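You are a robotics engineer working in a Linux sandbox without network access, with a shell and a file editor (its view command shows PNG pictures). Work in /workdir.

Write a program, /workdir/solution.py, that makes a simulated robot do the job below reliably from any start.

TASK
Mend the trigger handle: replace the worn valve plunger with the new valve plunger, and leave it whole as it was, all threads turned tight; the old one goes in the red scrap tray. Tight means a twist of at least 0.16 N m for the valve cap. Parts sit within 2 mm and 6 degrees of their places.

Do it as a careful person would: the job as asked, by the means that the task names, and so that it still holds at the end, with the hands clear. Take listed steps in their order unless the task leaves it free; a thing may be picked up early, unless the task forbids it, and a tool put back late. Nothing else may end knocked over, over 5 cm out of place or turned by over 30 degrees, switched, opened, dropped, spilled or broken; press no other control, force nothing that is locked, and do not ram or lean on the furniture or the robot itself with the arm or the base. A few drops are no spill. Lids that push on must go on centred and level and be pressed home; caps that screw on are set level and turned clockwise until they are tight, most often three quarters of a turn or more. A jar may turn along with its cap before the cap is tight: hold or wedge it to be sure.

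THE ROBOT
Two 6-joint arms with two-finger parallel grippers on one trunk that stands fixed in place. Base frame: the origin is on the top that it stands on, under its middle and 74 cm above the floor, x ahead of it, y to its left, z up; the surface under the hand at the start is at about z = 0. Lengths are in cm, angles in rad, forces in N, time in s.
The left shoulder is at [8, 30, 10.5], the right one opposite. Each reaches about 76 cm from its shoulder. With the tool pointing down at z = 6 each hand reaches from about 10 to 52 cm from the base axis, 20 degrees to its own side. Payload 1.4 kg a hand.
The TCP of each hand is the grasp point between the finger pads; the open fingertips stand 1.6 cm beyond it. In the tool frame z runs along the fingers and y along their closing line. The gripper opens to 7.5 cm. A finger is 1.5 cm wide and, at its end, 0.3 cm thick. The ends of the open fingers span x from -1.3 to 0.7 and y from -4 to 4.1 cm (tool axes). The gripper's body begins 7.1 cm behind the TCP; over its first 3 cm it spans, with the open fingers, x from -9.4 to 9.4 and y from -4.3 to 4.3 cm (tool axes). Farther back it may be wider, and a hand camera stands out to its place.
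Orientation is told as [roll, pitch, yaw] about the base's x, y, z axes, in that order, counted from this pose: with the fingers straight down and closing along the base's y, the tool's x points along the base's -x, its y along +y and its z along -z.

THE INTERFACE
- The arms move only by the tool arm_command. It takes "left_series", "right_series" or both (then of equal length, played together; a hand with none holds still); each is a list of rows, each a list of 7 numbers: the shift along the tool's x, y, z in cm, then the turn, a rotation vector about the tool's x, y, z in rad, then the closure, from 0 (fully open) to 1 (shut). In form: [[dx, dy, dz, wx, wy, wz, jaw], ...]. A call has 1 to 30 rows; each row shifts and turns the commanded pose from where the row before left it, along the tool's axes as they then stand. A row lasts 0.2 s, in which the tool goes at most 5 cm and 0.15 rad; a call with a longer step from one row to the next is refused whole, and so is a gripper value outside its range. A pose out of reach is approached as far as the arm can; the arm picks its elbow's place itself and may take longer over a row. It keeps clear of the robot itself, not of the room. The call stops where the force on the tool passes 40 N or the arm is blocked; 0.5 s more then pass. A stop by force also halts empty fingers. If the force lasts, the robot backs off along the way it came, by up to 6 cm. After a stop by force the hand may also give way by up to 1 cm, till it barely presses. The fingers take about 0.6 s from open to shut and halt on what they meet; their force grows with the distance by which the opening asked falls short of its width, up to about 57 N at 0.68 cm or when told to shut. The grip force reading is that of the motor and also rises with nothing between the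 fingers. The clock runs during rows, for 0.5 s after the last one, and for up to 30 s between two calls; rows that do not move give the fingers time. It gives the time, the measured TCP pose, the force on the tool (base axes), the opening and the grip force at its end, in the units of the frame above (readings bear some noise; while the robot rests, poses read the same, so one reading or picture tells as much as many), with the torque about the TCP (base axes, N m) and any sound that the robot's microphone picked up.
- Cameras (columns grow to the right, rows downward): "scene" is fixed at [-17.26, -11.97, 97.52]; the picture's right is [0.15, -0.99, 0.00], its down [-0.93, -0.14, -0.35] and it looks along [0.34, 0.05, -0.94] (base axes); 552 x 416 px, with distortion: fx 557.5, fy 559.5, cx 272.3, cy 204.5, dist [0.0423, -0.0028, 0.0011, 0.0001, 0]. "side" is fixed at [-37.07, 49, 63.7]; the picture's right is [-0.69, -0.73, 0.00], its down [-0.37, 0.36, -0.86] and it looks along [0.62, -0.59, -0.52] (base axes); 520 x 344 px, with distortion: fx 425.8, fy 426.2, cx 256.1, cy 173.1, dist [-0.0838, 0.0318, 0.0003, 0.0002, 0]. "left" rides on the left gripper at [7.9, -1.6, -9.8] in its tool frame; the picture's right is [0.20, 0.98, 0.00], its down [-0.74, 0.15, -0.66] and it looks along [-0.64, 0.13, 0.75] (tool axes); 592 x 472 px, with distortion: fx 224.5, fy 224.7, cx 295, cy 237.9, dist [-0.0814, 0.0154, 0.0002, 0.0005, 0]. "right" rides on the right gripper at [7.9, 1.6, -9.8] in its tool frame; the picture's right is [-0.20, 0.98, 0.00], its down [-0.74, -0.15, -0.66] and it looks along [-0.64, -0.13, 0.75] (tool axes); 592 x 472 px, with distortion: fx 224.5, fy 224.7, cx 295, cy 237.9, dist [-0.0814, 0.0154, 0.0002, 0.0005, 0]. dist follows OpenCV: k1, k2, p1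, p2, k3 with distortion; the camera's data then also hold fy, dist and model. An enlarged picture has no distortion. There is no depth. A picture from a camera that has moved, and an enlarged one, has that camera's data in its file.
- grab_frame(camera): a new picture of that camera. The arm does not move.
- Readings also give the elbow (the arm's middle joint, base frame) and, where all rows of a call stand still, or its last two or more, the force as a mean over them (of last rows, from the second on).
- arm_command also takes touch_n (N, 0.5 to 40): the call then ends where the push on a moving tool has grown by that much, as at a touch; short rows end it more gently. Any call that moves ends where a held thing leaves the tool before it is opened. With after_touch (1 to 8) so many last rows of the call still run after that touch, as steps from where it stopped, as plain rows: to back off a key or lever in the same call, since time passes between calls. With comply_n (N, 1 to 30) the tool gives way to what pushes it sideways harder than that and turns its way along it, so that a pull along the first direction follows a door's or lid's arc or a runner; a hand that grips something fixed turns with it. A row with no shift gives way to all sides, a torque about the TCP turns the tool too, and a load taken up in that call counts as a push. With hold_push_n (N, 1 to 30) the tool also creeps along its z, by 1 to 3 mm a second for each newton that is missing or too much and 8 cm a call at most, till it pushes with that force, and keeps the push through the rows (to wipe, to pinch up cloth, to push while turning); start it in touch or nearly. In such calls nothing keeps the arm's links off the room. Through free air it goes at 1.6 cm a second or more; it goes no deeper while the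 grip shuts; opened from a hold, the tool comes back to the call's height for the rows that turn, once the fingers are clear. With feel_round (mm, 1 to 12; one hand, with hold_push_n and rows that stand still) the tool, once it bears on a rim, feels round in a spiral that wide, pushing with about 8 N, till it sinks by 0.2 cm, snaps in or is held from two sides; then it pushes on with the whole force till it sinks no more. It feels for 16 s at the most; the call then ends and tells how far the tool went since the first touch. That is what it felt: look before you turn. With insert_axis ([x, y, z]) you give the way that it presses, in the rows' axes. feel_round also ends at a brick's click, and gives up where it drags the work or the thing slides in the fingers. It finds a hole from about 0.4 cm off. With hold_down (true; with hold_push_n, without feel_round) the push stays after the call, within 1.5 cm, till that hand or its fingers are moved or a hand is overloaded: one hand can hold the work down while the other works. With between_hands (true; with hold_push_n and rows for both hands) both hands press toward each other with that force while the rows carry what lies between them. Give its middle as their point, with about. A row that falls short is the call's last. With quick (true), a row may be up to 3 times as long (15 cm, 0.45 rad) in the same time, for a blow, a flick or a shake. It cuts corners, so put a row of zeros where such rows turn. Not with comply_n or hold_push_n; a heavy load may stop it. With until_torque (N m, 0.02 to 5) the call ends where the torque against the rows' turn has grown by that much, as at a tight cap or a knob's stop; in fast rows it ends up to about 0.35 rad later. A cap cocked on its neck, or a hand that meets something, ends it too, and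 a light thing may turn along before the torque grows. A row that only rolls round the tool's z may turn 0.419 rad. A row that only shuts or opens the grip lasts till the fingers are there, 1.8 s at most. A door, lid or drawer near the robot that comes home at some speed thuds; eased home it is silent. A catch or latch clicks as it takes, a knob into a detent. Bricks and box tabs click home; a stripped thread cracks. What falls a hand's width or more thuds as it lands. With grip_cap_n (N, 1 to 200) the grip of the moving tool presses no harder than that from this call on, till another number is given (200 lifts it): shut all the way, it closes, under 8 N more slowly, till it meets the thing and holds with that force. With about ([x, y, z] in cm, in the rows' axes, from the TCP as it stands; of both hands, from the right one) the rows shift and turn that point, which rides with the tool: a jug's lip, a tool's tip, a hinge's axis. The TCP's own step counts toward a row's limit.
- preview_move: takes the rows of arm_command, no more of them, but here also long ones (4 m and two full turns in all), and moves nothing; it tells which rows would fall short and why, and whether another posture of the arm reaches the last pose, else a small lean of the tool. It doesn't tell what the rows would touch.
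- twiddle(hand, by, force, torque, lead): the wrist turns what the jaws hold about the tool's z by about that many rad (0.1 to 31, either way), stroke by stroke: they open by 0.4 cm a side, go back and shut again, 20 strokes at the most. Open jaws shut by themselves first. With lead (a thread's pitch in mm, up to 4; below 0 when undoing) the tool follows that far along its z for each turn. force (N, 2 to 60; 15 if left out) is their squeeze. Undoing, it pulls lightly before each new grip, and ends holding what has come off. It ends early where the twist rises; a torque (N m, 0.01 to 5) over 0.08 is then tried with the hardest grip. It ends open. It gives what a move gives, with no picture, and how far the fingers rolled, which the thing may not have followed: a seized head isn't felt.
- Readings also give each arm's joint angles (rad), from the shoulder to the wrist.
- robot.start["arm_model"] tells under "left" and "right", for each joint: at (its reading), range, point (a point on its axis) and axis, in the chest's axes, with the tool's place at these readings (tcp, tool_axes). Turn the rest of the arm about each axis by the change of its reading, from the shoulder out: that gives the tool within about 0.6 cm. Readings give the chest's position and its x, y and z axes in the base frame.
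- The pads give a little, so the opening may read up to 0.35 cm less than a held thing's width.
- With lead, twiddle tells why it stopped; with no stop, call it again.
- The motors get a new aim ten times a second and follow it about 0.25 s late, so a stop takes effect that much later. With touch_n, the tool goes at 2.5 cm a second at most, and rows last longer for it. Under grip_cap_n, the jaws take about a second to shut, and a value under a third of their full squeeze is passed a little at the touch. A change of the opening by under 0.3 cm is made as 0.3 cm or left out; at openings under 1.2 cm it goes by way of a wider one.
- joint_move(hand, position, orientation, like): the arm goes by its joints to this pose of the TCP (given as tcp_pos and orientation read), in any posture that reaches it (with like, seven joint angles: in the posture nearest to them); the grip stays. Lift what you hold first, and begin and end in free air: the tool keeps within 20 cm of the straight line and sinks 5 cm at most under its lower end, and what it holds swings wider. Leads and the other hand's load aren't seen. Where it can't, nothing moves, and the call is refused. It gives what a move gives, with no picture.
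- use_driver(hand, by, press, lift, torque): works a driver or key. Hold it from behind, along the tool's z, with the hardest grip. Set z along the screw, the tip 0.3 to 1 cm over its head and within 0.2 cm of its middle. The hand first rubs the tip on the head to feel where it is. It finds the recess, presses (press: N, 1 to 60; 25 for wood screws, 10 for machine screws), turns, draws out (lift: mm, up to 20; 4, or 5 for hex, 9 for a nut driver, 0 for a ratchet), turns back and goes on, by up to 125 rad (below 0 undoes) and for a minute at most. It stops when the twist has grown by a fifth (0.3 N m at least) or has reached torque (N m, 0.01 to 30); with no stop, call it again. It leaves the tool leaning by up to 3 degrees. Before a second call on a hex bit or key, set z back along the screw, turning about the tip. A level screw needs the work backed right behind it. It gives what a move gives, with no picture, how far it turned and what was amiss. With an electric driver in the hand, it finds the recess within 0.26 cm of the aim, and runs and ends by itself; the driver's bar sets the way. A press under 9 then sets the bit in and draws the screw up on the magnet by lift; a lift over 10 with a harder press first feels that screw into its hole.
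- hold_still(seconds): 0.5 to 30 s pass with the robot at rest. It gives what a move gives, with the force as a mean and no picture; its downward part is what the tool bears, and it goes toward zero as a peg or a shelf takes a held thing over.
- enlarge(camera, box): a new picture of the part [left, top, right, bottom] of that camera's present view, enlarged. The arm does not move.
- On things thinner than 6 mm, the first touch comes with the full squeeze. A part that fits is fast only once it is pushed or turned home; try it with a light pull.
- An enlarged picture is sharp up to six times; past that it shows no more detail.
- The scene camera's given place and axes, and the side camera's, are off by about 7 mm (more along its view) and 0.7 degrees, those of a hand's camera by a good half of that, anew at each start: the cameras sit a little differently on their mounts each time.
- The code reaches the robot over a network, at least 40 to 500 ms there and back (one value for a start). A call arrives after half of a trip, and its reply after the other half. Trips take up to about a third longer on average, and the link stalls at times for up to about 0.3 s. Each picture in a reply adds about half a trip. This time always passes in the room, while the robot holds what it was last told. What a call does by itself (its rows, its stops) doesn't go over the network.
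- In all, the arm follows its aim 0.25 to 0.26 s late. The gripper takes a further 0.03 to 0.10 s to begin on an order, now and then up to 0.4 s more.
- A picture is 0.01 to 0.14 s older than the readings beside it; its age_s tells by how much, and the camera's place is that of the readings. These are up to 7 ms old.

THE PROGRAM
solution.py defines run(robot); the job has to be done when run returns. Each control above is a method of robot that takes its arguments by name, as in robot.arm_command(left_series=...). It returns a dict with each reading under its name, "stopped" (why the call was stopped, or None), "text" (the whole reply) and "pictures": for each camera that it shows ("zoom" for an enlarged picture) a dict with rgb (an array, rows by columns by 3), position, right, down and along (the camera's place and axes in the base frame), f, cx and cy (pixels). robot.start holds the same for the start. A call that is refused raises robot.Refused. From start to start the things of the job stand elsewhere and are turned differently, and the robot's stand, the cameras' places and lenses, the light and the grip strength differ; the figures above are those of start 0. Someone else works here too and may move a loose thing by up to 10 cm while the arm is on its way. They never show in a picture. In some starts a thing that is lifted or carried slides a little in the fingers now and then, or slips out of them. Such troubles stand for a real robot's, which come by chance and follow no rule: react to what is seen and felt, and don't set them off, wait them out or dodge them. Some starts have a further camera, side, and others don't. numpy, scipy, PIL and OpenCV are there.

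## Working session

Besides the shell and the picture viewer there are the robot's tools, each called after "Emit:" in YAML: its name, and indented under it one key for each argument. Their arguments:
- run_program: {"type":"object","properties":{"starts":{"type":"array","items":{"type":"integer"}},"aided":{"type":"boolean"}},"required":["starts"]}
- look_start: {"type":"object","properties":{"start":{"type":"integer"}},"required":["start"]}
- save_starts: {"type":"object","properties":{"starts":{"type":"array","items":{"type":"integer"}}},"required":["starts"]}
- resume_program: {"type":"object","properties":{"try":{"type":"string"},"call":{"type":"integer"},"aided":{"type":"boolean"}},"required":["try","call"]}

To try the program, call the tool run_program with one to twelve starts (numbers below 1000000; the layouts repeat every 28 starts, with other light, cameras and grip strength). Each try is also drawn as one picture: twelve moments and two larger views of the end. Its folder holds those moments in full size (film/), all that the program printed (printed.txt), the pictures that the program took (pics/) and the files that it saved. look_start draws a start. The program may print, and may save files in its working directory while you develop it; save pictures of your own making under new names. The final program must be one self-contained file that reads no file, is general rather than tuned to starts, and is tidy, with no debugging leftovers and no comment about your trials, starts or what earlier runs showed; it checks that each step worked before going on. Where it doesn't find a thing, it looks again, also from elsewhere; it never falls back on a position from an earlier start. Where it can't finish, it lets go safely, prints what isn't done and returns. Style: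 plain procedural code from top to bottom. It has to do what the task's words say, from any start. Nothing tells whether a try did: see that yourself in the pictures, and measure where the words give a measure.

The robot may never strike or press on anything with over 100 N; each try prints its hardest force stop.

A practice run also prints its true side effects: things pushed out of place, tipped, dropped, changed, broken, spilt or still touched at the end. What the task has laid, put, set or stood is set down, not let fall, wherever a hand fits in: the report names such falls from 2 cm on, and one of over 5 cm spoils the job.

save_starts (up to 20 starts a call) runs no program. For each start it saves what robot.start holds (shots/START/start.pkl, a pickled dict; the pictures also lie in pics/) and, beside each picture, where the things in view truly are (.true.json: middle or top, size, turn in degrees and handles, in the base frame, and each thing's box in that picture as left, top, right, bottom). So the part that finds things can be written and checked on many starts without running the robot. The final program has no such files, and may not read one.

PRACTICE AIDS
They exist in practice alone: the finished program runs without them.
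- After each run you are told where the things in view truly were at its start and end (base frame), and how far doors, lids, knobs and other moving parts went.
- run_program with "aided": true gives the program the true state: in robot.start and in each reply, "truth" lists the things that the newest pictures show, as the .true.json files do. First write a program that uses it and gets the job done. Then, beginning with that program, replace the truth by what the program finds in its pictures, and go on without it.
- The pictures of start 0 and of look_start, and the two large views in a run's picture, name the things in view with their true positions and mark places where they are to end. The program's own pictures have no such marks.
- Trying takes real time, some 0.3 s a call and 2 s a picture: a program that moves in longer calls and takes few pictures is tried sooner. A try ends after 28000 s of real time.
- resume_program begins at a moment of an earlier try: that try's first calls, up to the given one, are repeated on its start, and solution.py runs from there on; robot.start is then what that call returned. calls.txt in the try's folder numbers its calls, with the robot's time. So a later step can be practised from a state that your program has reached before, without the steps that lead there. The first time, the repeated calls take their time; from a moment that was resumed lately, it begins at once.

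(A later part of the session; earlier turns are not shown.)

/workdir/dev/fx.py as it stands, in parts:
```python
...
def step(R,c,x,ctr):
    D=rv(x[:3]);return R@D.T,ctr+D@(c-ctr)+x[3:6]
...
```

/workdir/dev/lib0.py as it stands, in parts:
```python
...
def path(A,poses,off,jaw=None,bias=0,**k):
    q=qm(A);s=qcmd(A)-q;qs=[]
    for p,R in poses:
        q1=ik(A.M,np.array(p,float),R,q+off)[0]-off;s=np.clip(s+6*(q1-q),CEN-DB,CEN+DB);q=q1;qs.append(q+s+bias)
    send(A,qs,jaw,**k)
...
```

View /workdir/dev/m.png

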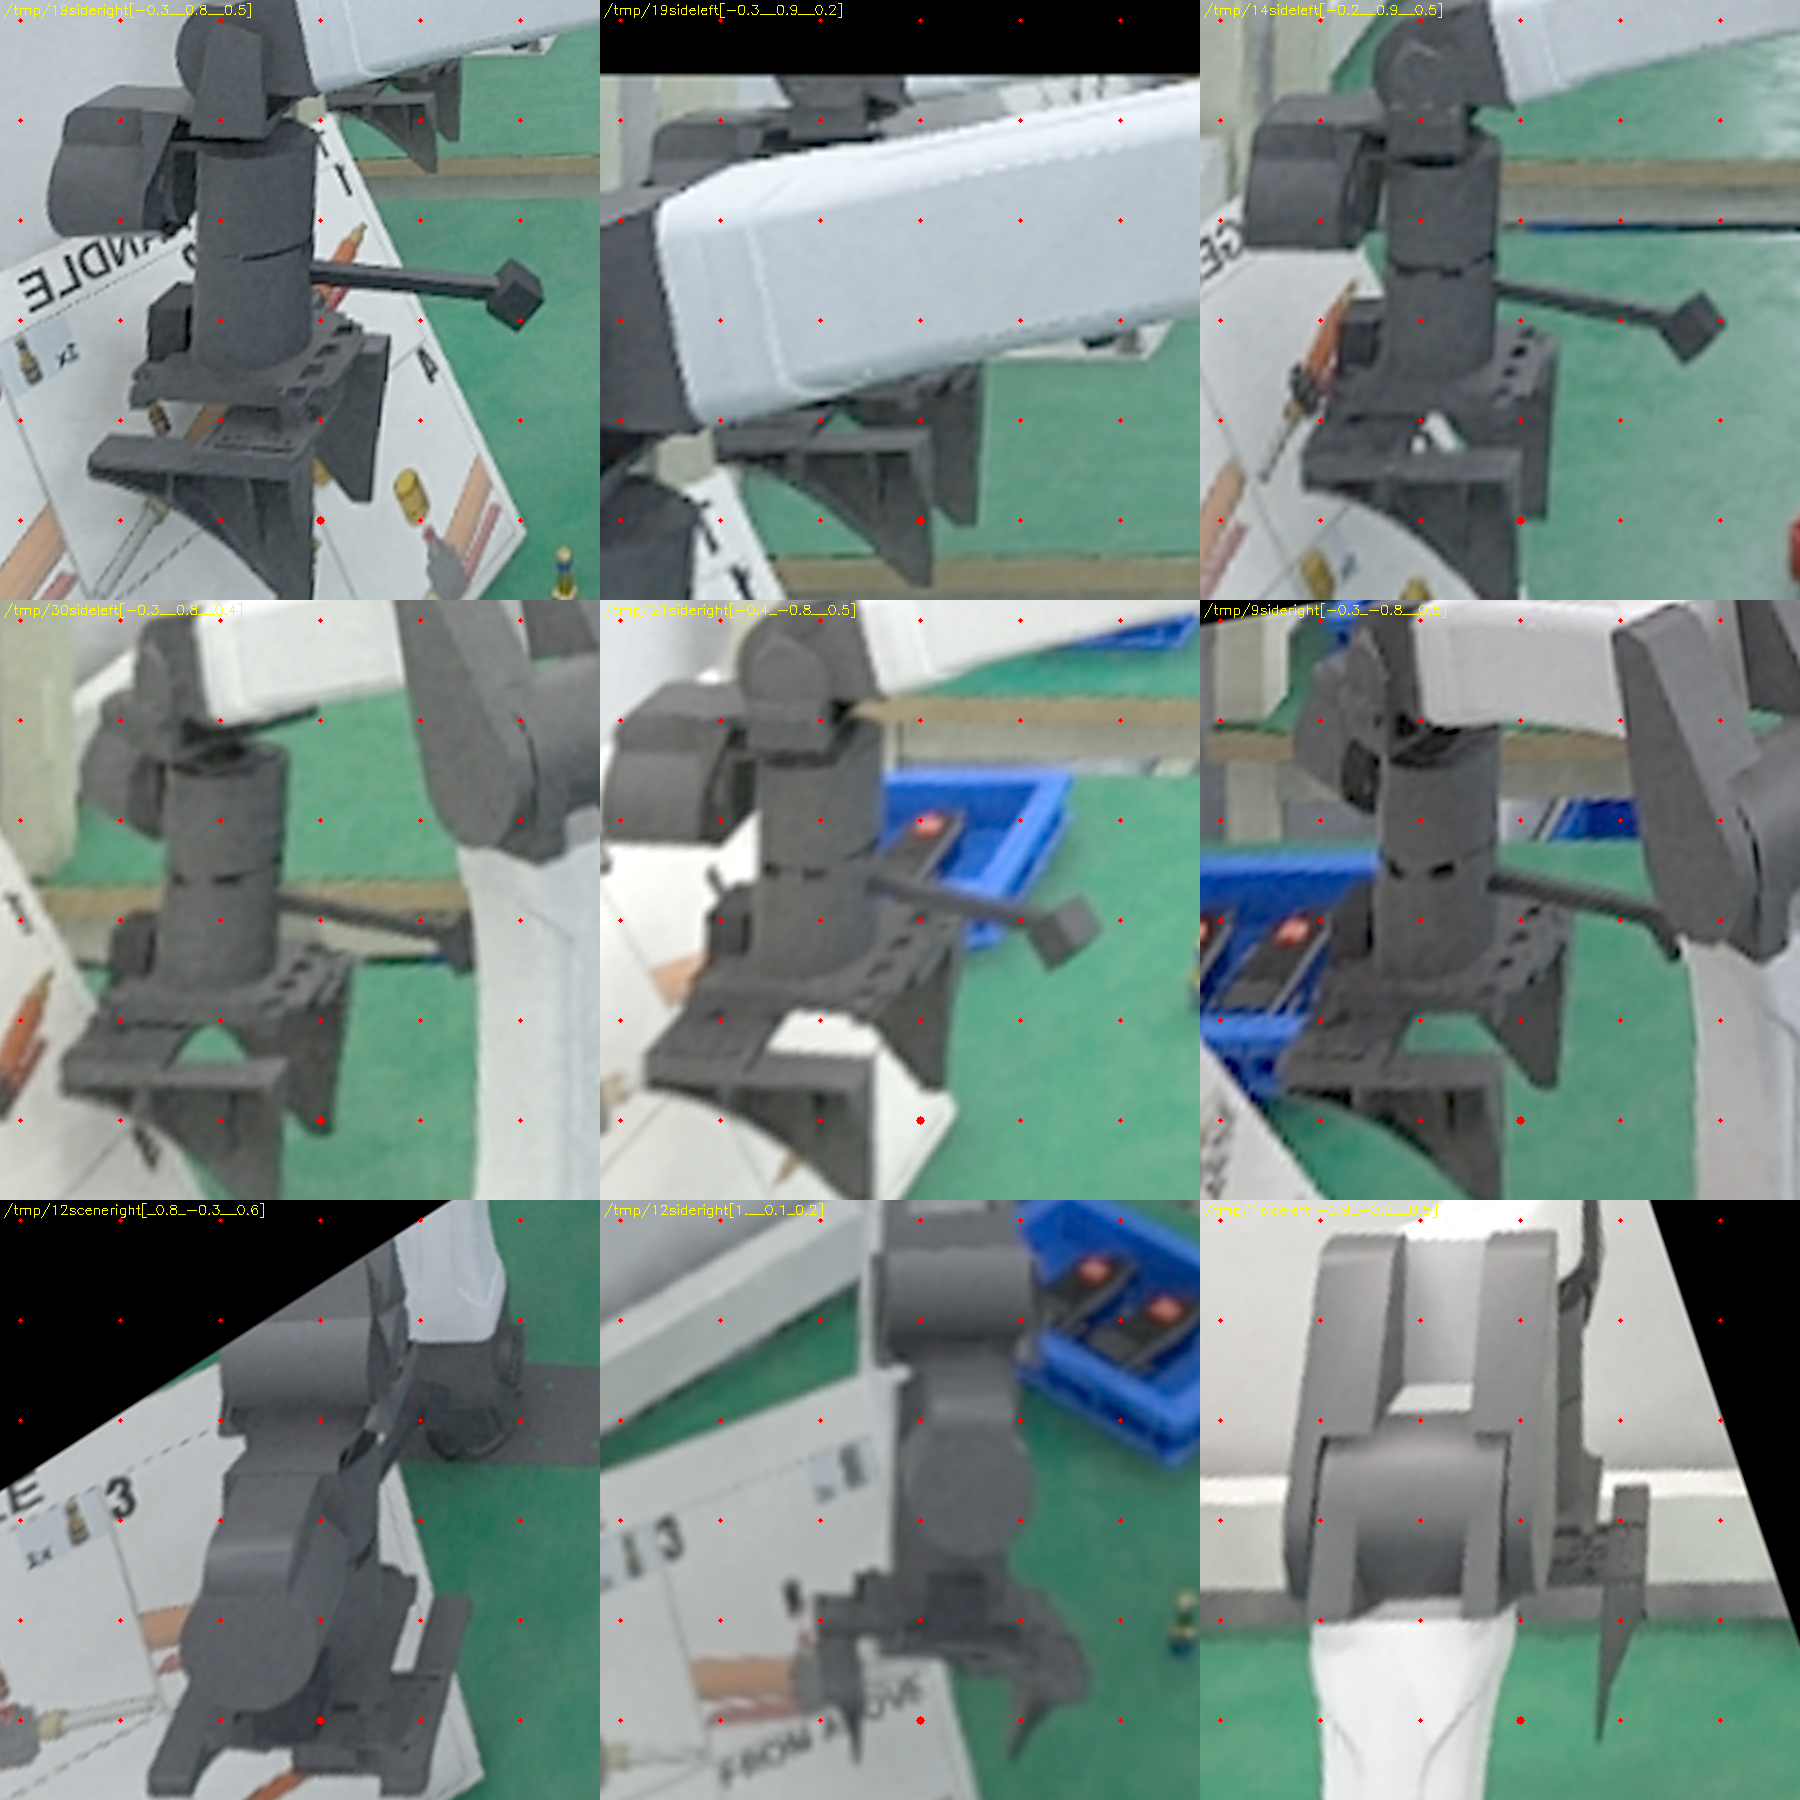

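```bash
mkdir -p /workdir/src; cd /workdir; cat > src/a_base.py <<'E'
"""Mend the trigger handle: change the valve plunger and screw the cap down again.

Lengths are in cm and angles in rad. A pose is a 4 x 4 matrix in the base frame; a posture holds the six joint
angles of an arm. The handle's frame lies on the bench under the valve, with x toward the white tube.
"""
from types import SimpleNamespace

import cv2
import numpy as np
from scipy.optimize import least_squares
from scipy.spatial.transform import Rotation

JOINTS = [0, 1, 3, 4, 5, 6]             # the readings that belong to the six real joints
DOWN = np.diag([-1.0, 1.0, -1.0])       # the tool's axes with the fingers straight down
UP = np.array([0.0, 0.0, 1.0])


class Unfinished(Exception):
    """A step could not be done."""


# ---------------------------------------------------------------- geometry

def turn(vector):
    return cv2.Rodrigues(np.asarray(vector, float))[0]


def rotvec(matrix):
    return Rotation.from_matrix(matrix).as_rotvec()


def frame(position, axes=np.eye(3)):
    pose = np.eye(4)
    pose[:3, :3], pose[:3, 3] = axes, position
    return pose


def flat(x, y, yaw):
    return frame([x, y, 0], turn([0, 0, yaw]))


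def inverse(pose):
    return frame(-pose[:3, :3].T @ pose[:3, 3], pose[:3, :3].T)


def carry(pose, points):
    return np.asarray(points, float) @ pose[:3, :3].T + pose[:3, 3]


def nudge(step):
    """The pose of a small step: three shifts, then a rotation vector."""
    return frame(step[:3], turn(step[3:6]))


def step_of(pose):
    return np.r_[pose[:3, 3], rotvec(pose[:3, :3])]


def raised(pose, height):
    return frame(height * UP) @ pose


def orthonormal(matrix):
    u, _, vt = np.linalg.svd(np.array(matrix, float))
    return u @ vt


def lattice(*axes):
    return np.stack(np.meshgrid(*axes, indexing="ij"), -1).reshape(-1, len(axes)).astype(float)


def ramp(value, low, high):
    return np.clip((value - low) / (high - low), 0, 1)


def wrap(angle):
    return (angle + np.pi) % (2 * np.pi) - np.pi


# ---------------------------------------------------------------- the arms' kinematics and bulk

def make_arm(start, hand):
    model = start["arm_model"][hand]
    chest = frame(start["chest position"], orthonormal(start["chest axes"]).T)
    axes = np.array(model["axis"])[JOINTS] @ chest[:3, :3].T
    arm = SimpleNamespace(
        hand=hand, zero=np.array(model["at"])[JOINTS], limits=np.array(model["range"])[JOINTS],
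        points=carry(chest, np.array(model["point"])[JOINTS]), axes=axes / np.linalg.norm(axes, axis=1)[:, None],
        tool=chest @ frame(model["tcp"], orthonormal(model["tool_axes"]).T),
        offsets=np.zeros(6), mount=np.zeros(6), jaw=0.0, held=None)
    arm.cross = np.array([np.cross(np.eye(3), axis) for axis in arm.axes])
    arm.base = arm.points[0, :2]
    take_readings(arm, start)
    arm.command = arm.tcp
    return arm


def take_readings(arm, reply):
    axes = Rotation.from_euler("xyz", reply[arm.hand + "_orientation"]).as_matrix() @ DOWN
    arm.tcp = frame(reply[arm.hand + "_tcp_pos"], axes)
    arm.angles = solve(arm, arm.tcp, np.array(reply[arm.hand + "_joint angles"])[JOINTS])[0]
    arm.gap = reply[arm.hand + "_finger_gap"]
    arm.force = np.array(reply[arm.hand + "_wrist_force"])
    arm.torque = np.array(reply[arm.hand + "_torque"])


def links(arm, postures):
    """How far each of the six links has moved from where the arm model has it, for one posture or many."""
    angle = (np.asarray(postures) - arm.zero)[..., None, None]
    moves = np.zeros(angle.shape[:-2] + (4, 4))
    moves[..., :3, :3] = np.eye(3) + np.sin(angle) * arm.cross + (1 - np.cos(angle)) * (arm.cross @ arm.cross)
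    moves[..., :3, 3] = arm.points - (moves[..., :3, :3] @ arm.points[..., None])[..., 0]
    moves[..., 3, 3] = 1
    for i in range(1, 6):
        moves[..., i, :, :] = moves[..., i - 1, :, :] @ moves[..., i, :, :]
    return moves


def tool_pose(arm, posture):
    return links(arm, posture)[..., 5, :, :] @ arm.tool


def solve(arm, pose, posture):
    """The posture near the given one that has the tool at the pose, and whether there is one."""
    posture = np.array(posture, float)
    for _ in range(40):
        moves = links(arm, posture)
        now = moves[5] @ arm.tool
        error = np.r_[pose[:3, 3] - now[:3, 3], 20 * cv2.Rodrigues(pose[:3, :3] @ now[:3, :3].T)[0].ravel()]
        if np.linalg.norm(error) < 1e-3:
            break
        axes = (moves[:, :3, :3] @ arm.axes[..., None])[..., 0]
        points = (moves[:, :3, :3] @ arm.points[..., None])[..., 0] + moves[:, :3, 3]
        jacobian = np.c_[np.cross(axes, now[:3, 3] - points), 20 * axes].T
        change = np.linalg.solve(jacobian.T @ jacobian + 0.05 * np.eye(6), jacobian.T @ error)
        posture += change * min(1, 0.4 / np.abs(change).max())
    return posture, np.linalg.norm(error) < 0.02


def gripper_spheres(arm, gap):
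    """Spheres (x, y, z, radius) in the tool frame that cover the gripper and its camera."""
    spheres = [(-4.4, 0, -11, 3.4), (-4.4, 0, -16, 3.4), (2, 0, -11.3, 1.2),
               (7.9, 1.6 if arm.hand == "right" else -1.6, -10, 1.9)]
    spheres += [(x, y, -7.3, 1.6) for x in (-8, -4.4, -0.8) for y in (-4, 0, 4)]
    for rise, back in ((0.3, -0.4), (1.6, -1), (3.2, -2.4), (4.8, -4.2), (6.8, -8.4)):
        half = 0.2 + 0.15 * rise
        for x in np.linspace(0.5 - half, back, 2 + int(-back / 2)):
            spheres += [(x, side * (gap / 2 + half), 1.6 - rise, half + 0.1) for side in (-1, 1)]
    return np.array(spheres)


def arm_spheres(arm, postures, gap, load=()):
    """Centres (posture, sphere, xyz) and radii of spheres that cover the arm, with the load's spheres last."""
    shoulder, elbow, wrist, swivel = arm.points[1:5]
    top = elbow + 5.8 * np.cross(wrist - elbow, arm.axes[2]) / np.linalg.norm(wrist - elbow)
    hand = np.vstack([gripper_spheres(arm, gap), *load])
    groups = [(1, [(*shoulder + t * (elbow - shoulder), 3.4) for t in np.linspace(0, 0.85, 7)] + [(*elbow, 5)]),
              (2, [(*top + t * (wrist - top), 3.6) for t in np.linspace(0, 1, 7)] + [(*top, 5)]),
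              (3, [(*swivel + 1.8 * np.sign(arm.axes[4] @ (swivel - wrist)) * arm.axes[4], 3.8)]),
              (5, np.c_[carry(arm.tool, hand[:, :3]), hand[:, 3]])]
    link = np.concatenate([[i] * len(group) for i, group in groups])
    spheres = np.vstack([group for _, group in groups])
    moves = links(arm, np.atleast_2d(postures))[:, link]
    return (moves[..., :3, :3] @ spheres[:, :3, None])[..., 0] + moves[..., :3, 3], spheres[:, 3]


# ---------------------------------------------------------------- pictures

def make_view(picture):
    """A picture with its camera's pose (x right, y down, z along) and lens."""
    axes = orthonormal([picture["right"], picture["down"], picture["along"]]).T
    lens = np.array([[picture["f"], 0, picture["cx"]], [0, picture.get("fy", picture["f"]), picture["cy"]], [0, 0, 1]])
    return SimpleNamespace(rgb=picture["rgb"], pose=frame(picture["position"], axes), lens=lens,
                           dist=np.array(picture.get("dist", np.zeros(5)), float), maps=None, robot=None)


def to_pixels(view, local):
    """Pixels of points in the camera's frame; those behind the camera or far aside land off the picture."""
    depth = np.maximum(local[..., 2], 1e-3)
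    x, y = local[..., 0] / depth, local[..., 1] / depth
    k1, k2, p1, p2, k3 = view.dist
    r2 = np.minimum(x * x + y * y, 5)
    gain = 1 + r2 * (k1 + r2 * (k2 + r2 * k3))
    x, y = x * gain + p2 * r2 + 2 * x * (p1 * y + p2 * x), y * gain + p1 * r2 + 2 * y * (p1 * y + p2 * x)
    pixels = np.stack([view.lens[0, 0] * x + view.lens[0, 2], view.lens[1, 1] * y + view.lens[1, 2]], -1)
    return np.where((r2 < 5)[..., None], pixels, -1e3)


def project(view, points):
    return to_pixels(view, carry(inverse(view.pose), points))


def on_level(view, pixels, height):
    """Where the rays of these pixels meet a level plane."""
    plain = cv2.undistortPointsIter(np.array(pixels, float).reshape(-1, 1, 2), view.lens, view.dist, None, None,
                                    (cv2.TERM_CRITERIA_COUNT, 20, 0)).reshape(-1, 2)
    rays = np.c_[plain, np.ones(len(plain))] @ view.pose[:3, :3].T
    return view.pose[:3, 3] + rays * ((height - view.pose[2, 3]) / np.minimum(rays[:, 2], -1e-3))[:, None]


def pixel_index(view, pixels):
    """Row and column of each pixel, and whether it lies in the picture."""
    size = np.array(view.rgb.shape[1::-1])
    index = np.clip(np.rint(pixels), 0, size - 1).astype(int)
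    return index[..., 1], index[..., 0], ((pixels > 0) & (pixels < size - 1)).all(-1)


GREEN, WHITE, ORANGE, YELLOW, RED, BLUE, DARK = range(7)


def colour_maps(view):
    """How well each pixel agrees with each of the named colours, from 0 to 1."""
    if view.maps is None:
        rgb = cv2.GaussianBlur(view.rgb.astype(np.float32), (0, 0), 0.6)
        hue, saturation, value = np.moveaxis(cv2.cvtColor(rgb, cv2.COLOR_RGB2HSV), 2, 0)

        def tone(middle, width, least):
            near = ramp(width - np.abs((hue - middle + 180) % 360 - 180), -2, 2)
            return near * ramp(saturation, 0.75 * least, 1.25 * least) * ramp(value, 25, 45)

        green = tone(150, 28, 0.15)
        bench = np.median(value[green > 0.5]) if (green > 0.5).mean() > 0.02 else 100
        white = ramp(-saturation, -0.22, -0.14) * ramp(value, 0.8 * bench, 1.15 * bench)
        dark = ramp(-saturation, -0.35, -0.25) * ramp(-value, -1.0 * bench, -0.7 * bench)
        view.maps = np.stack([green, white, tone(20, 10, 0.35), tone(48, 13, 0.45), tone(0, 10, 0.42),
                              tone(218, 24, 0.42), dark], -1).astype(np.float32)
    return view.maps


def robot_depth(view, arms):
    """For each pixel, how far off the nearest part of an arm is."""
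    depth = np.full(view.rgb.shape[:2], 1e3, np.float32)
    spheres = [arm_spheres(arm, arm.angles + arm.offsets, arm.gap) for arm in arms]
    local = carry(inverse(view.pose), np.vstack([centres[0] for centres, _ in spheres]))
    radii = np.concatenate([radii for _, radii in spheres])
    for i in np.argsort(-local[:, 2]):
        if local[i, 2] > radii[i] + 2:
            centre = np.clip(to_pixels(view, local[i]), -9e3, 9e3).astype(int)
            size = int(view.lens[0, 0] * (radii[i] + 0.008 * local[i, 2]) / local[i, 2])
            cv2.circle(depth, tuple(centre.tolist()), size, float(local[i, 2] - radii[i]), -1)
    return depth

E
cat > src/b_survey.py <<'E'

# ---------------------------------------------------------------- finding the big things

def probes(*groups):
    """Rows of x, y, z, colour, weight: where a thing shows a colour, or (weight below 0) does not."""
    return np.vstack([np.c_[points, np.tile([colour, weight / len(points)], (len(points), 1))]
                      for points, colour, weight in groups])


def on_leaflet(places):
    """Points on the leaflet's leaning face, from (across, share of its height)."""
    places = np.asarray(places, float)
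    return np.c_[places[:, 0], 15.1 * places[:, 1] - 9.65, 26.5 * places[:, 1]]


HANDLE_PROBES = probes(
    ([[0, 0, 8.2]], YELLOW, 2), (lattice([-0.7, 0.7], [-0.7, 0.7], [8.2]), YELLOW, 2),
    (lattice([-3, 3], [-3, 3], [8.2]), YELLOW, -1), (lattice(np.arange(-10.5, -2.9, 1.5), [0], [5]), ORANGE, 4),
    (lattice([-16, -9, -5, 2, 9, 11], [-2.2, 2.2], [0.8]), WHITE, 2), (lattice([-13.5, 6.1], [-1, 1], [5.6]), DARK, 1),
    (lattice([-15, -8, 0, 9], [-5, 5], [0]), GREEN, 1), (lattice([-15, -8, 0, 9], [-6, 6], [0]), WHITE, -3))
TRAY_PROBES = probes(
    ([[0, 0, 1.5]], RED, 1), (lattice([-6, -3, 0, 3, 6], [-4, 0, 4], [2]), RED, 6),
    (lattice([-8.5, 8.5], [-3, 0, 3], [2]), RED, -2), (lattice([-5, 0, 5], [-6.5, 6.5], [2]), RED, -2))
LEAFLET_PROBES = probes(
    (on_leaflet([[0, 0.4]]), GREEN, -0.1),
    (on_leaflet(lattice(np.linspace(-19.5, 19.5, 9), [0.05, 0.3, 0.5, 0.75, 0.95])), WHITE, 5),
    (on_leaflet(lattice(np.linspace(-19.5, 19.5, 9), [0.05, 0.3, 0.5, 0.75, 0.95])), GREEN, -8),
    (on_leaflet([[-18, 0.11], [-3.5, 0.59], [9, 0.56], [-2, 0.28], [-14.5, 0.68], [-2, 0.56], [11, 0.54]]), ORANGE, 4),
    (lattice(np.linspace(-20, 20, 9), [-11, -13], [0]), GREEN, 3),
    (lattice(np.linspace(-20, 20, 9), [-11], [0]), WHITE, -2),
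    (on_leaflet(lattice([-22.5, 22.5], [0.05, 0.2, 0.35, 0.5])), GREEN, 2))


def agreement(views, marks, places):
    """How well the views bear out a thing at each place (x, y, yaw): about 1 for each view that shows it whole."""
    cos, sin = np.cos(places[:, 2:]), np.sin(places[:, 2:])
    points = np.stack([places[:, :1] + cos * marks[:, 0] - sin * marks[:, 1],
                       places[:, 1:2] + sin * marks[:, 0] + cos * marks[:, 1], 0 * cos + marks[:, 2]], -1)
    total = np.zeros(len(places))
    for view in views:
        local = carry(inverse(view.pose), points)
        row, column, seen = pixel_index(view, to_pixels(view, local))
        seen &= local[..., 2] < view.robot[row, column]
        total += (colour_maps(view)[row, column, marks[:, 3].astype(int)] * seen) @ marks[:, 4]
    return total / np.abs(marks[marks[:, 4] > 0, 4]).sum()


def locate(views, marks, pitch, middle=(30, 0), reach=80):
    """The place (x, y, yaw) that fits the views best, and its score. The first mark must lie over the origin."""
    spots = lattice(np.arange(-reach, reach, pitch), np.arange(-reach, reach, pitch), [0]) + [*middle, 0]
    if marks[0, 4] > 0:
        spots = spots[agreement(views, marks[:1], spots) > 0.3]
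    else:
        spots = spots[spots[:, 0] > 0]
    if not len(spots):
        return None, 0
    places = np.vstack([spots + [0, 0, yaw] for yaw in np.arange(0, 2 * np.pi, np.pi / 12)])
    scores = np.concatenate([agreement(views, marks, part) for part in np.array_split(places, len(places) // 3000 + 1)])
    best, best_score = None, 0
    for place in places[np.argsort(-scores)[:12]]:
        for scale in (0.6, 0.4, 0.2):
            near = place + lattice(*[np.arange(-2, 3)] * 3) * scale * [pitch, pitch, 0.2]
            scores = agreement(views, marks, near)
            place = near[scores >= scores.max() - 0.01].mean(0)
        if scores.max() > best_score:
            best, best_score = place, scores.max()
    return best, best_score

E
cat > dev/ld.py <<'E'
import glob,pickle,sys,time,os
sys.path.insert(0,'/workdir/dev');from lay import truth as TR
for _f in sorted(glob.glob('/workdir/src/*.py')): exec(compile(open(_f).read(),_f,'exec'))
np.set_printoptions(precision=2,suppress=True,linewidth=200)
def start_of(s): return pickle.load(open(f'/workdir/shots/{s}/start.pkl','rb'))
def sheet(ims,cols,out='/workdir/dev/m.png'):
    w=max(i.shape[1] for i in ims);h=max(i.shape[0] for i in ims);T=[np.pad(i,((0,h-i.shape[0]),(0,w-i.shape[1]),(0,0))) for i in ims]
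    while len(T)%cols: T.append(0*T[0])
    cv2.imwrite(out,np.vstack([np.hstack(T[i:i+cols]) for i in range(0,len(T),cols)]))
E
cat > dev/t9.py <<'E'
exec(open('dev/ld.py').read())
for s in range(int(sys.argv[1]),int(sys.argv[2])):
    st=start_of(s);T=TR(s);arms=[make_arm(st,h) for h in('left','right')];V={k:make_view(p) for k,p in st['pictures'].items()}
    for v in V.values(): v.robot=robot_depth(v,arms)
    o=str(s).ljust(3);t0=time.time()
    for name,marks,pitch,sym in(('valve cap',HANDLE_PROBES,1,2),('red scrap tray',TRAY_PROBES,2,1),('leaflet',LEAFLET_PROBES,4,2)):
        for cams in(('scene',),('scene','side')):
            p,sc=locate([V[c] for c in cams],marks,pitch);t=T[name]
            if p is None: o+=' none          ';continue
            e=np.hypot(*(p[:2]-t['centre'][:2]));a=(np.degrees(p[2])-t['yaw']+90*sym)%(180*sym)-90*sym
            o+=f" {sc:4.2f} {e:4.1f} {a:4.0f}{'*' if e>2.5 or abs(a)>8 else ' '}"
        o+='|'
    print(o,round(time.time()-t0,1),flush=True)
E
(python dev/t9.py 0 20 > /tmp/o1 & python dev/t9.py 20 40 > /tmp/o2; wait); cat /tmp/o1 /tmp/o2
```

```text
0   0.91  0.9    0  1.73  0.4   -2 | 1.00  1.1    0  1.77  0.3   -2 | 0.79  1.4   -1  1.33  0.7    0 | 1.6
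1   0.88  1.0    1  1.70  0.7    1 | 1.00  1.5   -1  2.00  0.9   -1 | 0.56  2.5    1  1.26  1.6   -1 | 1.5
2   0.89  1.4    1  1.37  1.4    0 | 0.77  1.0   10* 1.66  1.2    2 | 0.57 48.5   -5* 1.12  1.6   -0 | 1.6
3   0.71  0.4   -3  1.44  0.2   -2 | 1.00  1.1    0  1.93  0.1    1 | 0.67  0.9    1  1.05  0.9    0 | 1.7
4   0.99  2.2    0  1.38  0.8   -7 | 1.00  1.4    1  1.63  1.4    7 | 0.57  2.2    0  0.77  1.7   -1 | 1.5
5   0.73  3.0   -4* 1.27  2.9   -3*| 1.00  2.4   -0  2.00  2.1    0 | 0.59  2.4   -0  1.12  2.1   -2 | 1.8
6   0.97  0.6    0  1.84  0.8   -1 | 0.66  7.6    3* 1.46  1.3    3 | 0.87  1.4   -0  1.50  1.4    1 | 1.7
7   0.66  1.8    6  1.46  0.9    0 | 1.00  1.7    1  1.43  1.4    4 | 0.55  1.1    1  1.02  1.1    1 | 1.6
8   0.65  0.3   -1  1.44  0.7    0 | 1.00  0.3   -1  1.08  0.7    1 | 0.69  1.7    1  1.25  0.4    1 | 1.5
9   0.94  0.6    0  1.85  0.6    0 | 1.00  0.7   -0  2.00  0.6    0 | 0.77  0.5   -2  1.56  0.5   -1 | 1.7
10  0.84  1.6   -4  1.72  1.1   -2 | 1.00  1.4   -1  1.83  1.1    2 | 0.66  1.7    0  1.22  1.7    0 | 1.4
11  0.90  1.4   -2  1.75  1.3    0 | 0.89  1.1    4  1.54  0.6    4 | 0.62  1.3    3  1.22  1.3    3 | 2.5
12  0.97  1.4   -1  1.89  0.6   -1 | 1.00  1.3    1  2.00  1.0   -0 | 0.72  1.3   -2  1.58  1.0   -1 | 1.9
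13  0.56  1.5    7  0.85  0.7   11*| 0.94  1.2   -3  1.62  2.5    1 | 0.61  2.9   -0* 0.86  1.2   -7 | 1.9
14  0.91  2.0   -3  1.38  0.9   -1 | 0.71  1.8   -2  1.16  2.3   -0 | 0.60  2.5    3  0.93  2.2    2 | 2.2
15  0.77  2.1   -2  1.61  1.8   -3 | 1.00  2.5   -2* 1.86  1.8   -4 | 0.60  3.6   -0* 1.18  3.6   -0*| 2.4
16  0.81  2.5    2* 1.18  1.3   -2 | 1.00  1.9    0  1.66  1.4    2 | 0.59 21.2  -61* 0.79 37.4    7*| 2.2
17  0.64  1.2    0  1.44  0.4   -2 | 1.00  1.0   -1  1.69  0.3    1 | 0.65  1.4   -2  1.30  1.0    1 | 1.7
18  0.88  2.3   -2  1.72  1.8   -4 | 1.00  1.8    0  1.86  1.3   -1 | 0.49  1.7    1  0.89  0.8   -1 | 1.7
19  0.98  1.7    0  1.65  1.0   -1 | 1.00  1.5    0  1.29  1.7    0 | 0.57  4.9 -175* 1.15  2.5    1*| 1.7
20  0.69  0.8    0  1.10  0.6    1 | 1.00  1.0   -1  1.52  0.2   -6 | 0.69  1.8   -1  1.08  0.6    1 | 1.5
21  0.89  1.5    0  1.57  1.2    2 | 1.00  1.3    2  1.96  0.4   -0 | 0.76  1.5    0  1.25  1.5    0 | 1.5
22  0.80  1.2   -4  1.66  0.6   -1 | 1.00  0.4    0  1.64  0.2    6 | 0.62  0.4   -2  1.24  0.4    0 | 1.5
23  0.78  1.6   -5  1.59  1.3   -2 | 1.00  2.3    1  1.81  1.6   -2 | 0.79  2.2   -1  1.53  1.8    2 | 1.6
24  0.96  2.9    0* 1.68  0.8    0 | 1.00  2.5   -0  1.69  1.9    1 | 0.81  2.7    1* 1.30  3.5    0*| 1.5
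25  0.91  1.8   -2  1.48  0.5   -0 | 0.71  3.6   -2* 1.41  1.6    4 | 0.57 44.2   15* 1.00  1.1    3 | 1.6
26  0.74  1.0   -2  1.57  0.9   -2 | 1.00  2.3   -5  1.23  1.2   -3 | 0.88  2.0    1  1.59  0.2    1 | 1.7
27  0.91  0.4   -1  1.71  0.5   -1 | 0.89  1.3   -1  1.61  0.9   -0 | 0.69  0.4   -0  1.38  0.4   -0 | 1.7
28  0.99  1.2    0  1.86  1.4    0 | 1.00  1.5    0  1.99  1.3    1 | 0.81  2.1    0  1.45  0.6    0 | 1.5
29  0.87  0.5   -1  1.62  0.3    1 | 1.00  0.9    1  1.99  0.2    1 | 0.65  0.7    1  1.21  0.9    1 | 1.7
30  0.52  0.4    7  1.35  0.2    1 | 0.94  0.8    1  1.55  1.7    0 | 0.66  1.7   -0  1.44  1.7   -0 | 2.0
31  0.85  1.5   -7  1.60  1.4   -5 | 0.77  1.0   -4  1.29  1.3   -0 | 0.67  0.9    4  1.17  1.0    0 | 2.5
32  0.99  2.0    0  1.77  1.7   -1 | 1.00  1.2    1  1.99  1.8   -0 | 0.59  5.5 -168* 1.15  2.1    0 | 2.2
33  0.82  2.3   -2  1.55  1.6   -2 | 1.00  2.3    1  1.17  1.5    0 | 0.49  2.3    1  0.89  0.8    2 | 1.8
34  0.99  1.2    0  1.74  0.3    2 | 0.58  3.3   90* 1.14  0.4   -5 | 0.93  0.5   -0  1.57  0.5   -0 | 2.3
35  0.58  0.4    9* 1.12  0.6   -2 | 0.94  1.0   -0  1.03  0.1   -1 | 0.64  1.6    1  0.92  1.6   -0 | 1.7
36  0.68  2.5    2  1.41  1.1    2 | 1.00  2.2   -0  1.17  1.3    2 | 0.70  3.6    1* 1.07  1.6    1 | 2.1
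37  0.95  0.9    3  1.30  0.8    2 | 1.00  1.0    1  1.31  0.6   -1 | 0.74  0.5   -0  1.13  0.5    1 | 1.6
38  0.88  2.0    0  1.62  0.6    1 | 1.00  1.4   -0  2.00  0.7    0 | 0.70  2.3    0  1.24  1.4    1 | 1.9
39  0.58  2.0    1  1.36  1.8    0 | 1.00  2.6   -0* 1.60  2.2    1 | 0.66  2.6   -1* 1.29  2.6    0*| 1.7
```

```bash
cd /workdir; python - <<'E'
s=open('src/b_survey.py').read()
a=s.index('LEAFLET_PROBES');b=s.index('\n\n\ndef agreement')
s=s[:a]+'''LEAFLET_FACE = on_leaflet(lattice(np.linspace(-20, 20, 9), [0.04, 0.4, 0.8, 0.96]))
LEAFLET_PRINT = on_leaflet([[-19, 0.11], [-17, 0.1], [-4, 0.59], [-2, 0.56], [8.5, 0.57], [10.5, 0.54], [-2, 0.28]])
LEAFLET_PROBES = probes(
    (on_leaflet([[0, 0.4]]), GREEN, -0.1), (LEAFLET_FACE, WHITE, 5), (LEAFLET_FACE, GREEN, -8),
    (LEAFLET_PRINT, ORANGE, 4), (LEAFLET_PRINT, WHITE, -5),
    (lattice(np.linspace(-20, 20, 9), [-10.7, -13], [0]), GREEN, 3),
    (lattice(np.linspace(-20, 20, 9), [-10.7], [0]), WHITE, -2),
    (on_leaflet(lattice([-22, 22], [0.05, 0.2, 0.35, 0.5])), GREEN, 2))'''+s[b:]
s=s.replace('[:12]]','[:25]]')
open('src/b_survey.py','w').write(s)
E
cat > dev/t9.py <<'E'
exec(open('dev/ld.py').read())
for s in range(int(sys.argv[1]),int(sys.argv[2])):
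    st=start_of(s);T=TR(s);arms=[make_arm(st,h) for h in('left','right')];V={k:make_view(p) for k,p in st['pictures'].items()}
    for v in V.values(): v.robot=robot_depth(v,arms)
    o=str(s).ljust(3);t0=time.time()
    for name,marks,pitch,sym in(('leaflet',LEAFLET_PROBES,3,2),):
        for cams in(('scene',),('scene','side'),('scene','left','right'),('scene','side','left','right')):
            p,sc=locate([V[c] for c in cams],marks,pitch);t=T[name]
            if p is None: o+=' none          ';continue
            e=np.hypot(*(p[:2]-t['centre'][:2]));a=(np.degrees(p[2])-t['yaw']+90*sym)%(180*sym)-90*sym
            o+=f" {sc:4.2f} {e:4.1f} {a:4.0f}{'*' if e>3.5 or abs(a)>8 else ' '}"
        o+='|'
    print(o,round(time.time()-t0,1),flush=True)
E
(python dev/t9.py 0 20 > /tmp/o1 & python dev/t9.py 20 40 > /tmp/o2; wait); paste /tmp/o1 /tmp/o2
```

```text
0   0.74  1.6    0  1.21  0.8    0  0.87  1.5    1  1.39  0.5    0 | 6.7	20  0.72  1.6   -1  0.96  0.4   -1  1.11  1.4   -1  1.33  1.1   -2 | 6.4
1   0.57  1.6   -2  1.24  1.6   -2  0.90  1.3    4  1.47  0.4    2 | 5.9	21  0.78  1.3    0  1.28  1.3    0  1.17  1.3    0  1.67  1.3    0 | 6.6
2   0.71  1.5   -0  1.11  1.2   -1  1.05  1.2    2  1.40  1.2   -2 | 6.7	22  0.59  0.7   -0  1.29  0.8    1  1.10  1.1    1  1.81  0.8    2 | 6.8
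3   0.67  0.9    1  0.93  1.0    0  1.07  0.9    1  1.28  0.9    1 | 6.9	23  0.79  2.4   -1  1.49  1.3   -0  1.09  0.8    0  1.74  0.8    0 | 6.6
4   0.50  0.8   -3  0.51 60.2  -20* 0.96  0.7   -1  0.86  2.1    0 | 6.8	24  0.74  2.2    0  1.02  1.8    0  0.99  2.4    0  1.29  1.1    0 | 7.1
5   0.58  3.2   -1  1.11  2.9   -2  0.90  2.7   -1  1.45  2.9   -2 | 7.3	25  0.55  1.2    4  0.92  0.9    1  0.93  1.2    4  1.41  1.0    0 | 7.1
6   0.85  1.0   -0  1.42  1.0   -0  0.93  1.0    1  1.51  1.0    1 | 6.9	26  0.94  1.4    3  1.52  0.6   -0  1.10  1.4   -0  1.64  0.6   -0 | 7.1
7   0.41  9.5   -4* 0.59 13.3   29* 0.59  1.3   -3  0.98  0.7   -0 | 6.8	27  0.67  0.5    3  1.35  0.4   -0  1.00  1.6   -0  1.72  1.6   -0 | 7.2
8   0.69  1.1   -0  1.24  0.2   -0  1.26  0.4   -0  1.82  0.4   -0 | 6.6	28  0.76  1.0   -1  1.29  0.7    0  0.88  1.3   -1  1.45  0.8    0 | 6.4
9   0.79  0.6   -2  1.48  0.6   -0  1.16  0.6   -2  1.77  0.5    1 | 6.8	29  0.65  0.4    0  1.14  0.2    2  1.18  0.7    2  1.42  0.8    2 | 6.8
10  0.64  1.2    0  1.14  1.5    0  0.98  1.1   -1  1.46  1.5   -2 | 7.6	30  0.63  1.4   -0  1.37  1.1   -0  1.06  1.4   -0  1.75  1.1    1 | 6.7
11  0.67  1.4    0  1.27  1.4    1  1.08  0.6   -2  1.68  0.6   -2 | 7.2	31  0.72  0.9    0  1.12  1.4    1  1.22  0.3    1  1.61  1.7    1 | 7.9
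12  0.68  1.5   -4  1.39  1.5   -3  0.63  1.5   -4  1.33  1.5   -3 | 7.4	32  0.51  1.9   -3  1.07  1.8   -2  0.75  2.9    0  1.11  1.9   -2 | 7.1
13  0.57  2.7   -2  0.77  1.7   -6  0.67  3.3   -6  0.95  2.0   -6 | 6.5	33  0.46  2.3    2  0.92  2.0    1  0.94  0.7    5  1.31  0.7    2 | 6.7
14  0.61  2.4   -2  0.66 14.4   11* 1.00  1.1   -2  1.17  1.1   -1 | 7.0	34  0.92  0.4   -1  1.46  0.4   -1  0.98  0.4   -1  1.52  0.4   -1 | 6.9
15  0.54  2.8   -2  1.10  2.0    1  0.82  2.0    1  1.41  2.0    1 | 6.4	35  0.62  1.8   -0  0.86  1.8   -0  0.74  1.0    2  0.99  1.2   -0 | 6.5
16  0.55  1.4    0  0.62  2.0    0  0.76  1.6    0  0.84  1.6    0 | 6.2	36  0.72  3.3   -0  0.91  1.4    2  0.84  1.3    9* 1.29  0.3    1 | 6.9
17  0.68  1.1   -3  1.21  1.2   -1  1.12  1.1   -3  1.70  1.1   -3 | 7.8	37  0.66  1.3    1  0.99  0.5    1  0.99  0.8   -1  1.38  0.8   -0 | 6.4
18  0.45  2.3    0  0.70  1.6   -1  0.66  0.9    0  0.96  1.6   -1 | 7.4	38  0.69  2.3   -1  1.11  1.5    1  1.01  1.3   -5  1.51  1.1   -1 | 6.8
19  0.51  1.1   -2  1.11  1.9    1  0.92  0.8   -5  1.35  0.9   -3 | 7.4	39  0.69  2.5   -2  1.29  2.1   -1  0.86  0.9    4  1.48  1.4    2 | 7.2
```

```bash
cd /workdir; python - <<'E'
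import pickle,numpy as np
np.set_printoptions(precision=3,suppress=True,linewidth=200)
D,g,x=pickle.load(open('dev/D3.pkl','rb'))
print(x[-12:-6],x[-6:]*1000);print(x[:-12].reshape(3,12)[:,6:])
print([d['e']['tag'] for d in D if d['run']=='005_start0'])
print(D[0]['e']['pic'].keys(),D[0]['e']['pic']['position'],D[0]['e']['pic']['right'])
L=pickle.load(open('runs/009_start13/log.pkl','rb'))
for e in L[:4]: print({k:v for k,v in e['pic'].items() if k!='rgb'},e['box'])
print(L[0]['r'].keys())
E
grep -rhi "short\|STOP" runs/*/printed.txt | cut -c1-300 | sort | uniq | head
```

```text
[-0.342 -0.078 -0.053 -0.095  0.391 -0.115] [-0.     0.827  1.338  5.1   -5.589  0.027]
[[-0.002  0.    -0.001 -0.475 -0.021 -0.033]
 [-0.019  0.002  0.001 -0.21  -0.173  0.383]
 [-0.005  0.012 -0.002 -1.075  0.245  0.262]]
[(0, 0, 13.5, 0, 0), (0, 0, 13.5, 0.5, 0), (0, 0, 13.5, 1, 0), (0, 0, 13.5, 1.5, 0), (0, 0, 13.5, 1, 0), (0, 0, 13.5, 0.5, 0), (0, 0, 13.5, 0, 0), (0, 0, 13.5, -0.5, 0), (0, 0, 13.5, -1, 0), (0, 0, 13.5, -1.5, 0), (0, 0, 13.5, -0.7, 0), (0, 0, 13.5, 0, 0), (2, 0, 13.5, 0, 0), (0, 0, 13.5, 0, 0), (0, 2, 13.5, 0, 0), (0, 0, 13.5, 0, 0), (0, -2, 13.5, 0, 0), (0, 0, 13.5, 0, 0), (0, 0, 12.5, 0, 0), (0, 0, 13.5, 0, 0.2), (0, 0, 17, 0, 0.2), (0, 0, 13.5, 0, 0.4), (2, 0, 20, 0, 0.4), (0, 0, 13.5, 0, 0)]
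dict_keys(['position', 'right', 'down', 'along', 'f', 'cx', 'cy', 'fy', 'dist', 'model', 'age_s', 'rgb']) [ 30.98 -23.97  23.29] [0.054 0.999 0.009]
{'position': array([ 26.44, -29.02,  17.2 ]), 'right': array([0.362, 0.932, 0.006]), 'down': array([ 0.717, -0.283,  0.637]), 'along': array([ 0.595, -0.226, -0.771]), 'f': 1302.6, 'cx': 266.4, 'cy': 579.5, 'age_s': 0.032} [250, 140, 350, 220]
{'position': array([ 37.18, -22.1 ,  16.91]), 'right': array([0.119, 0.993, 0.009]), 'down': array([ 0.761, -0.097,  0.641]), 'along': array([ 0.638, -0.07 , -0.767]), 'f': 1302.6, 'cx': 266.4, 'cy': 579.5, 'age_s': 0.04} [250, 140, 350, 220]
{'position': array([ 36.96, -21.98,  14.2 ]), 'right': array([0.117, 0.993, 0.008]), 'down': array([ 0.763, -0.095,  0.639]), 'along': array([ 0.635, -0.068, -0.769]), 'f': 1307.2, 'cx': 266.3, 'cy': 521.0, 'age_s': 0.033} [250, 150, 350, 230]
{'position': array([ 37.25, -21.99,  17.3 ]), 'right': array([0.117, 0.993, 0.01 ]), 'down': array([ 0.757, -0.096,  0.646]), 'along': array([ 0.642, -0.069, -0.763]), 'f': 1307.2, 'cx': 266.3, 'cy': 521.0, 'age_s': 0.034} [250, 150, 350, 230]
dict_keys(['stopped', 'text', 'clock', 'left_tcp_pos', 'left_orientation', 'left_wrist_force', 'left_mean force', 'left_torque', 'left_finger_gap', 'left_gripper_force', 'left_joint angles', 'left_elbow', 'right_tcp_pos', 'right_orientation', 'right_wrist_force', 'right_mean force', 'right_torque', 'right_finger_gap', 'right_gripper_force', 'right_joint angles', 'right_elbow', "right joints allow a turn about the tool's z of", 'chest position', 'chest axes', 'truth'])
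>> ['clock: 55.0', 'fingers rolled: -0.052', 'strokes: 1', 'stopped: the grip shut on nothing'] true [ 39.139 -24.389   7.742] [-1.749  0.86  45.379] F [-4.1, 0.0, -0.8] T [-0.11, -0.67, -0.03] gap 3.1 56.4
>> ['clock: 57.7', 'fingers rolled: 0.0', 'strokes: 0', 'stopped: the jaws are shut, and hold nothing'] true [ 39.2   -24.326   7.733] [-1.873  0.756 45.607] F [6.2, 0.6, 2.8] T [0.03, -0.03, -0.07] gap 3.1 28.4
>> ['clock: 60.3', 'fingers rolled: 0.0', 'strokes: 0', 'stopped: the jaws are shut, and hold nothing'] true [ 39.199 -24.327   7.732] [-1.763  0.69  45.493] F [5.8, 0.8, 3.9] T [0.04, 0.08, -0.07] gap 3.1 28.6
STOP stopped in row 6 (right hand): the held thing left the tool; the commanded pose is now the measured one
STOP stopped in row 8 (right hand): the held thing left the tool; the commanded pose is now the measured one
cmd [ 14.5 -20.   12. ] 2 0.5 t=9.4 p=[15.7, -20.95, 10.71] o=[0.012, 0.018, 0.848] F=[2.5, 1.4, 12.3] T=[0.09, 0.37, -0.11] gap=7.49 g=0.0 q=[0.764, -0.353, 0.0, 2.189, 1.325, 1.56, -0.084] stop=None pics=[]
cmd [ 14.5 -20.   16. ] 8 1.0 t=8.3 p=[16.11, -20.62, 13.7] o=[0.01, 0.011, 0.843] F=[3.3, 2.1, 3.0] T=[-0.01, 0.06, -0.04] gap=7.49 g=0.0 q=[0.761, -0.337, 0.0, 2.058, 1.431, 1.56, -0.082] stop=None pics=[]
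cmd [ 24 -27  20] 1 0.3 t=3.7 p=[25.82, -27.75, 17.22] o=[0.011, 0.01, 0.0] F=[-0.7, -2.1, -3.8] T=[0.06, -0.08, 0.05] gap=7.49 g=0.0 q=[0.086, -0.087, 0.0, 1.723, 1.515, 1.559, 0.084] stop=None pics=[]
cmd [ 24 -27  20] 4 0.6 t=2.9 p=[25.82, -27.76, 17.21] o=[0.011, 0.01, 0.002] F=[-0.5, -1.8, -3.2] T=[0.05, -0.05, 0.05] gap=7.49 g=0.0 q=[0.086, -0.087, 0.0, 1.723, 1.515, 1.559, 0.084] stop=None pics=[]
cmd [ 24.  -27.   20.2] 1 0.3 t=4.5 p=[25.75, -27.71, 17.26] o=[0.011, 0.012, 0.0] F=[0.1, -2.3, -3.6] T=[0.1, -0.1, 0.07] gap=7.49 g=0.0 q=[0.086, -0.087, 0.0, 1.721, 1.518, 1.559, 0.086] stop=None pics=[]
```

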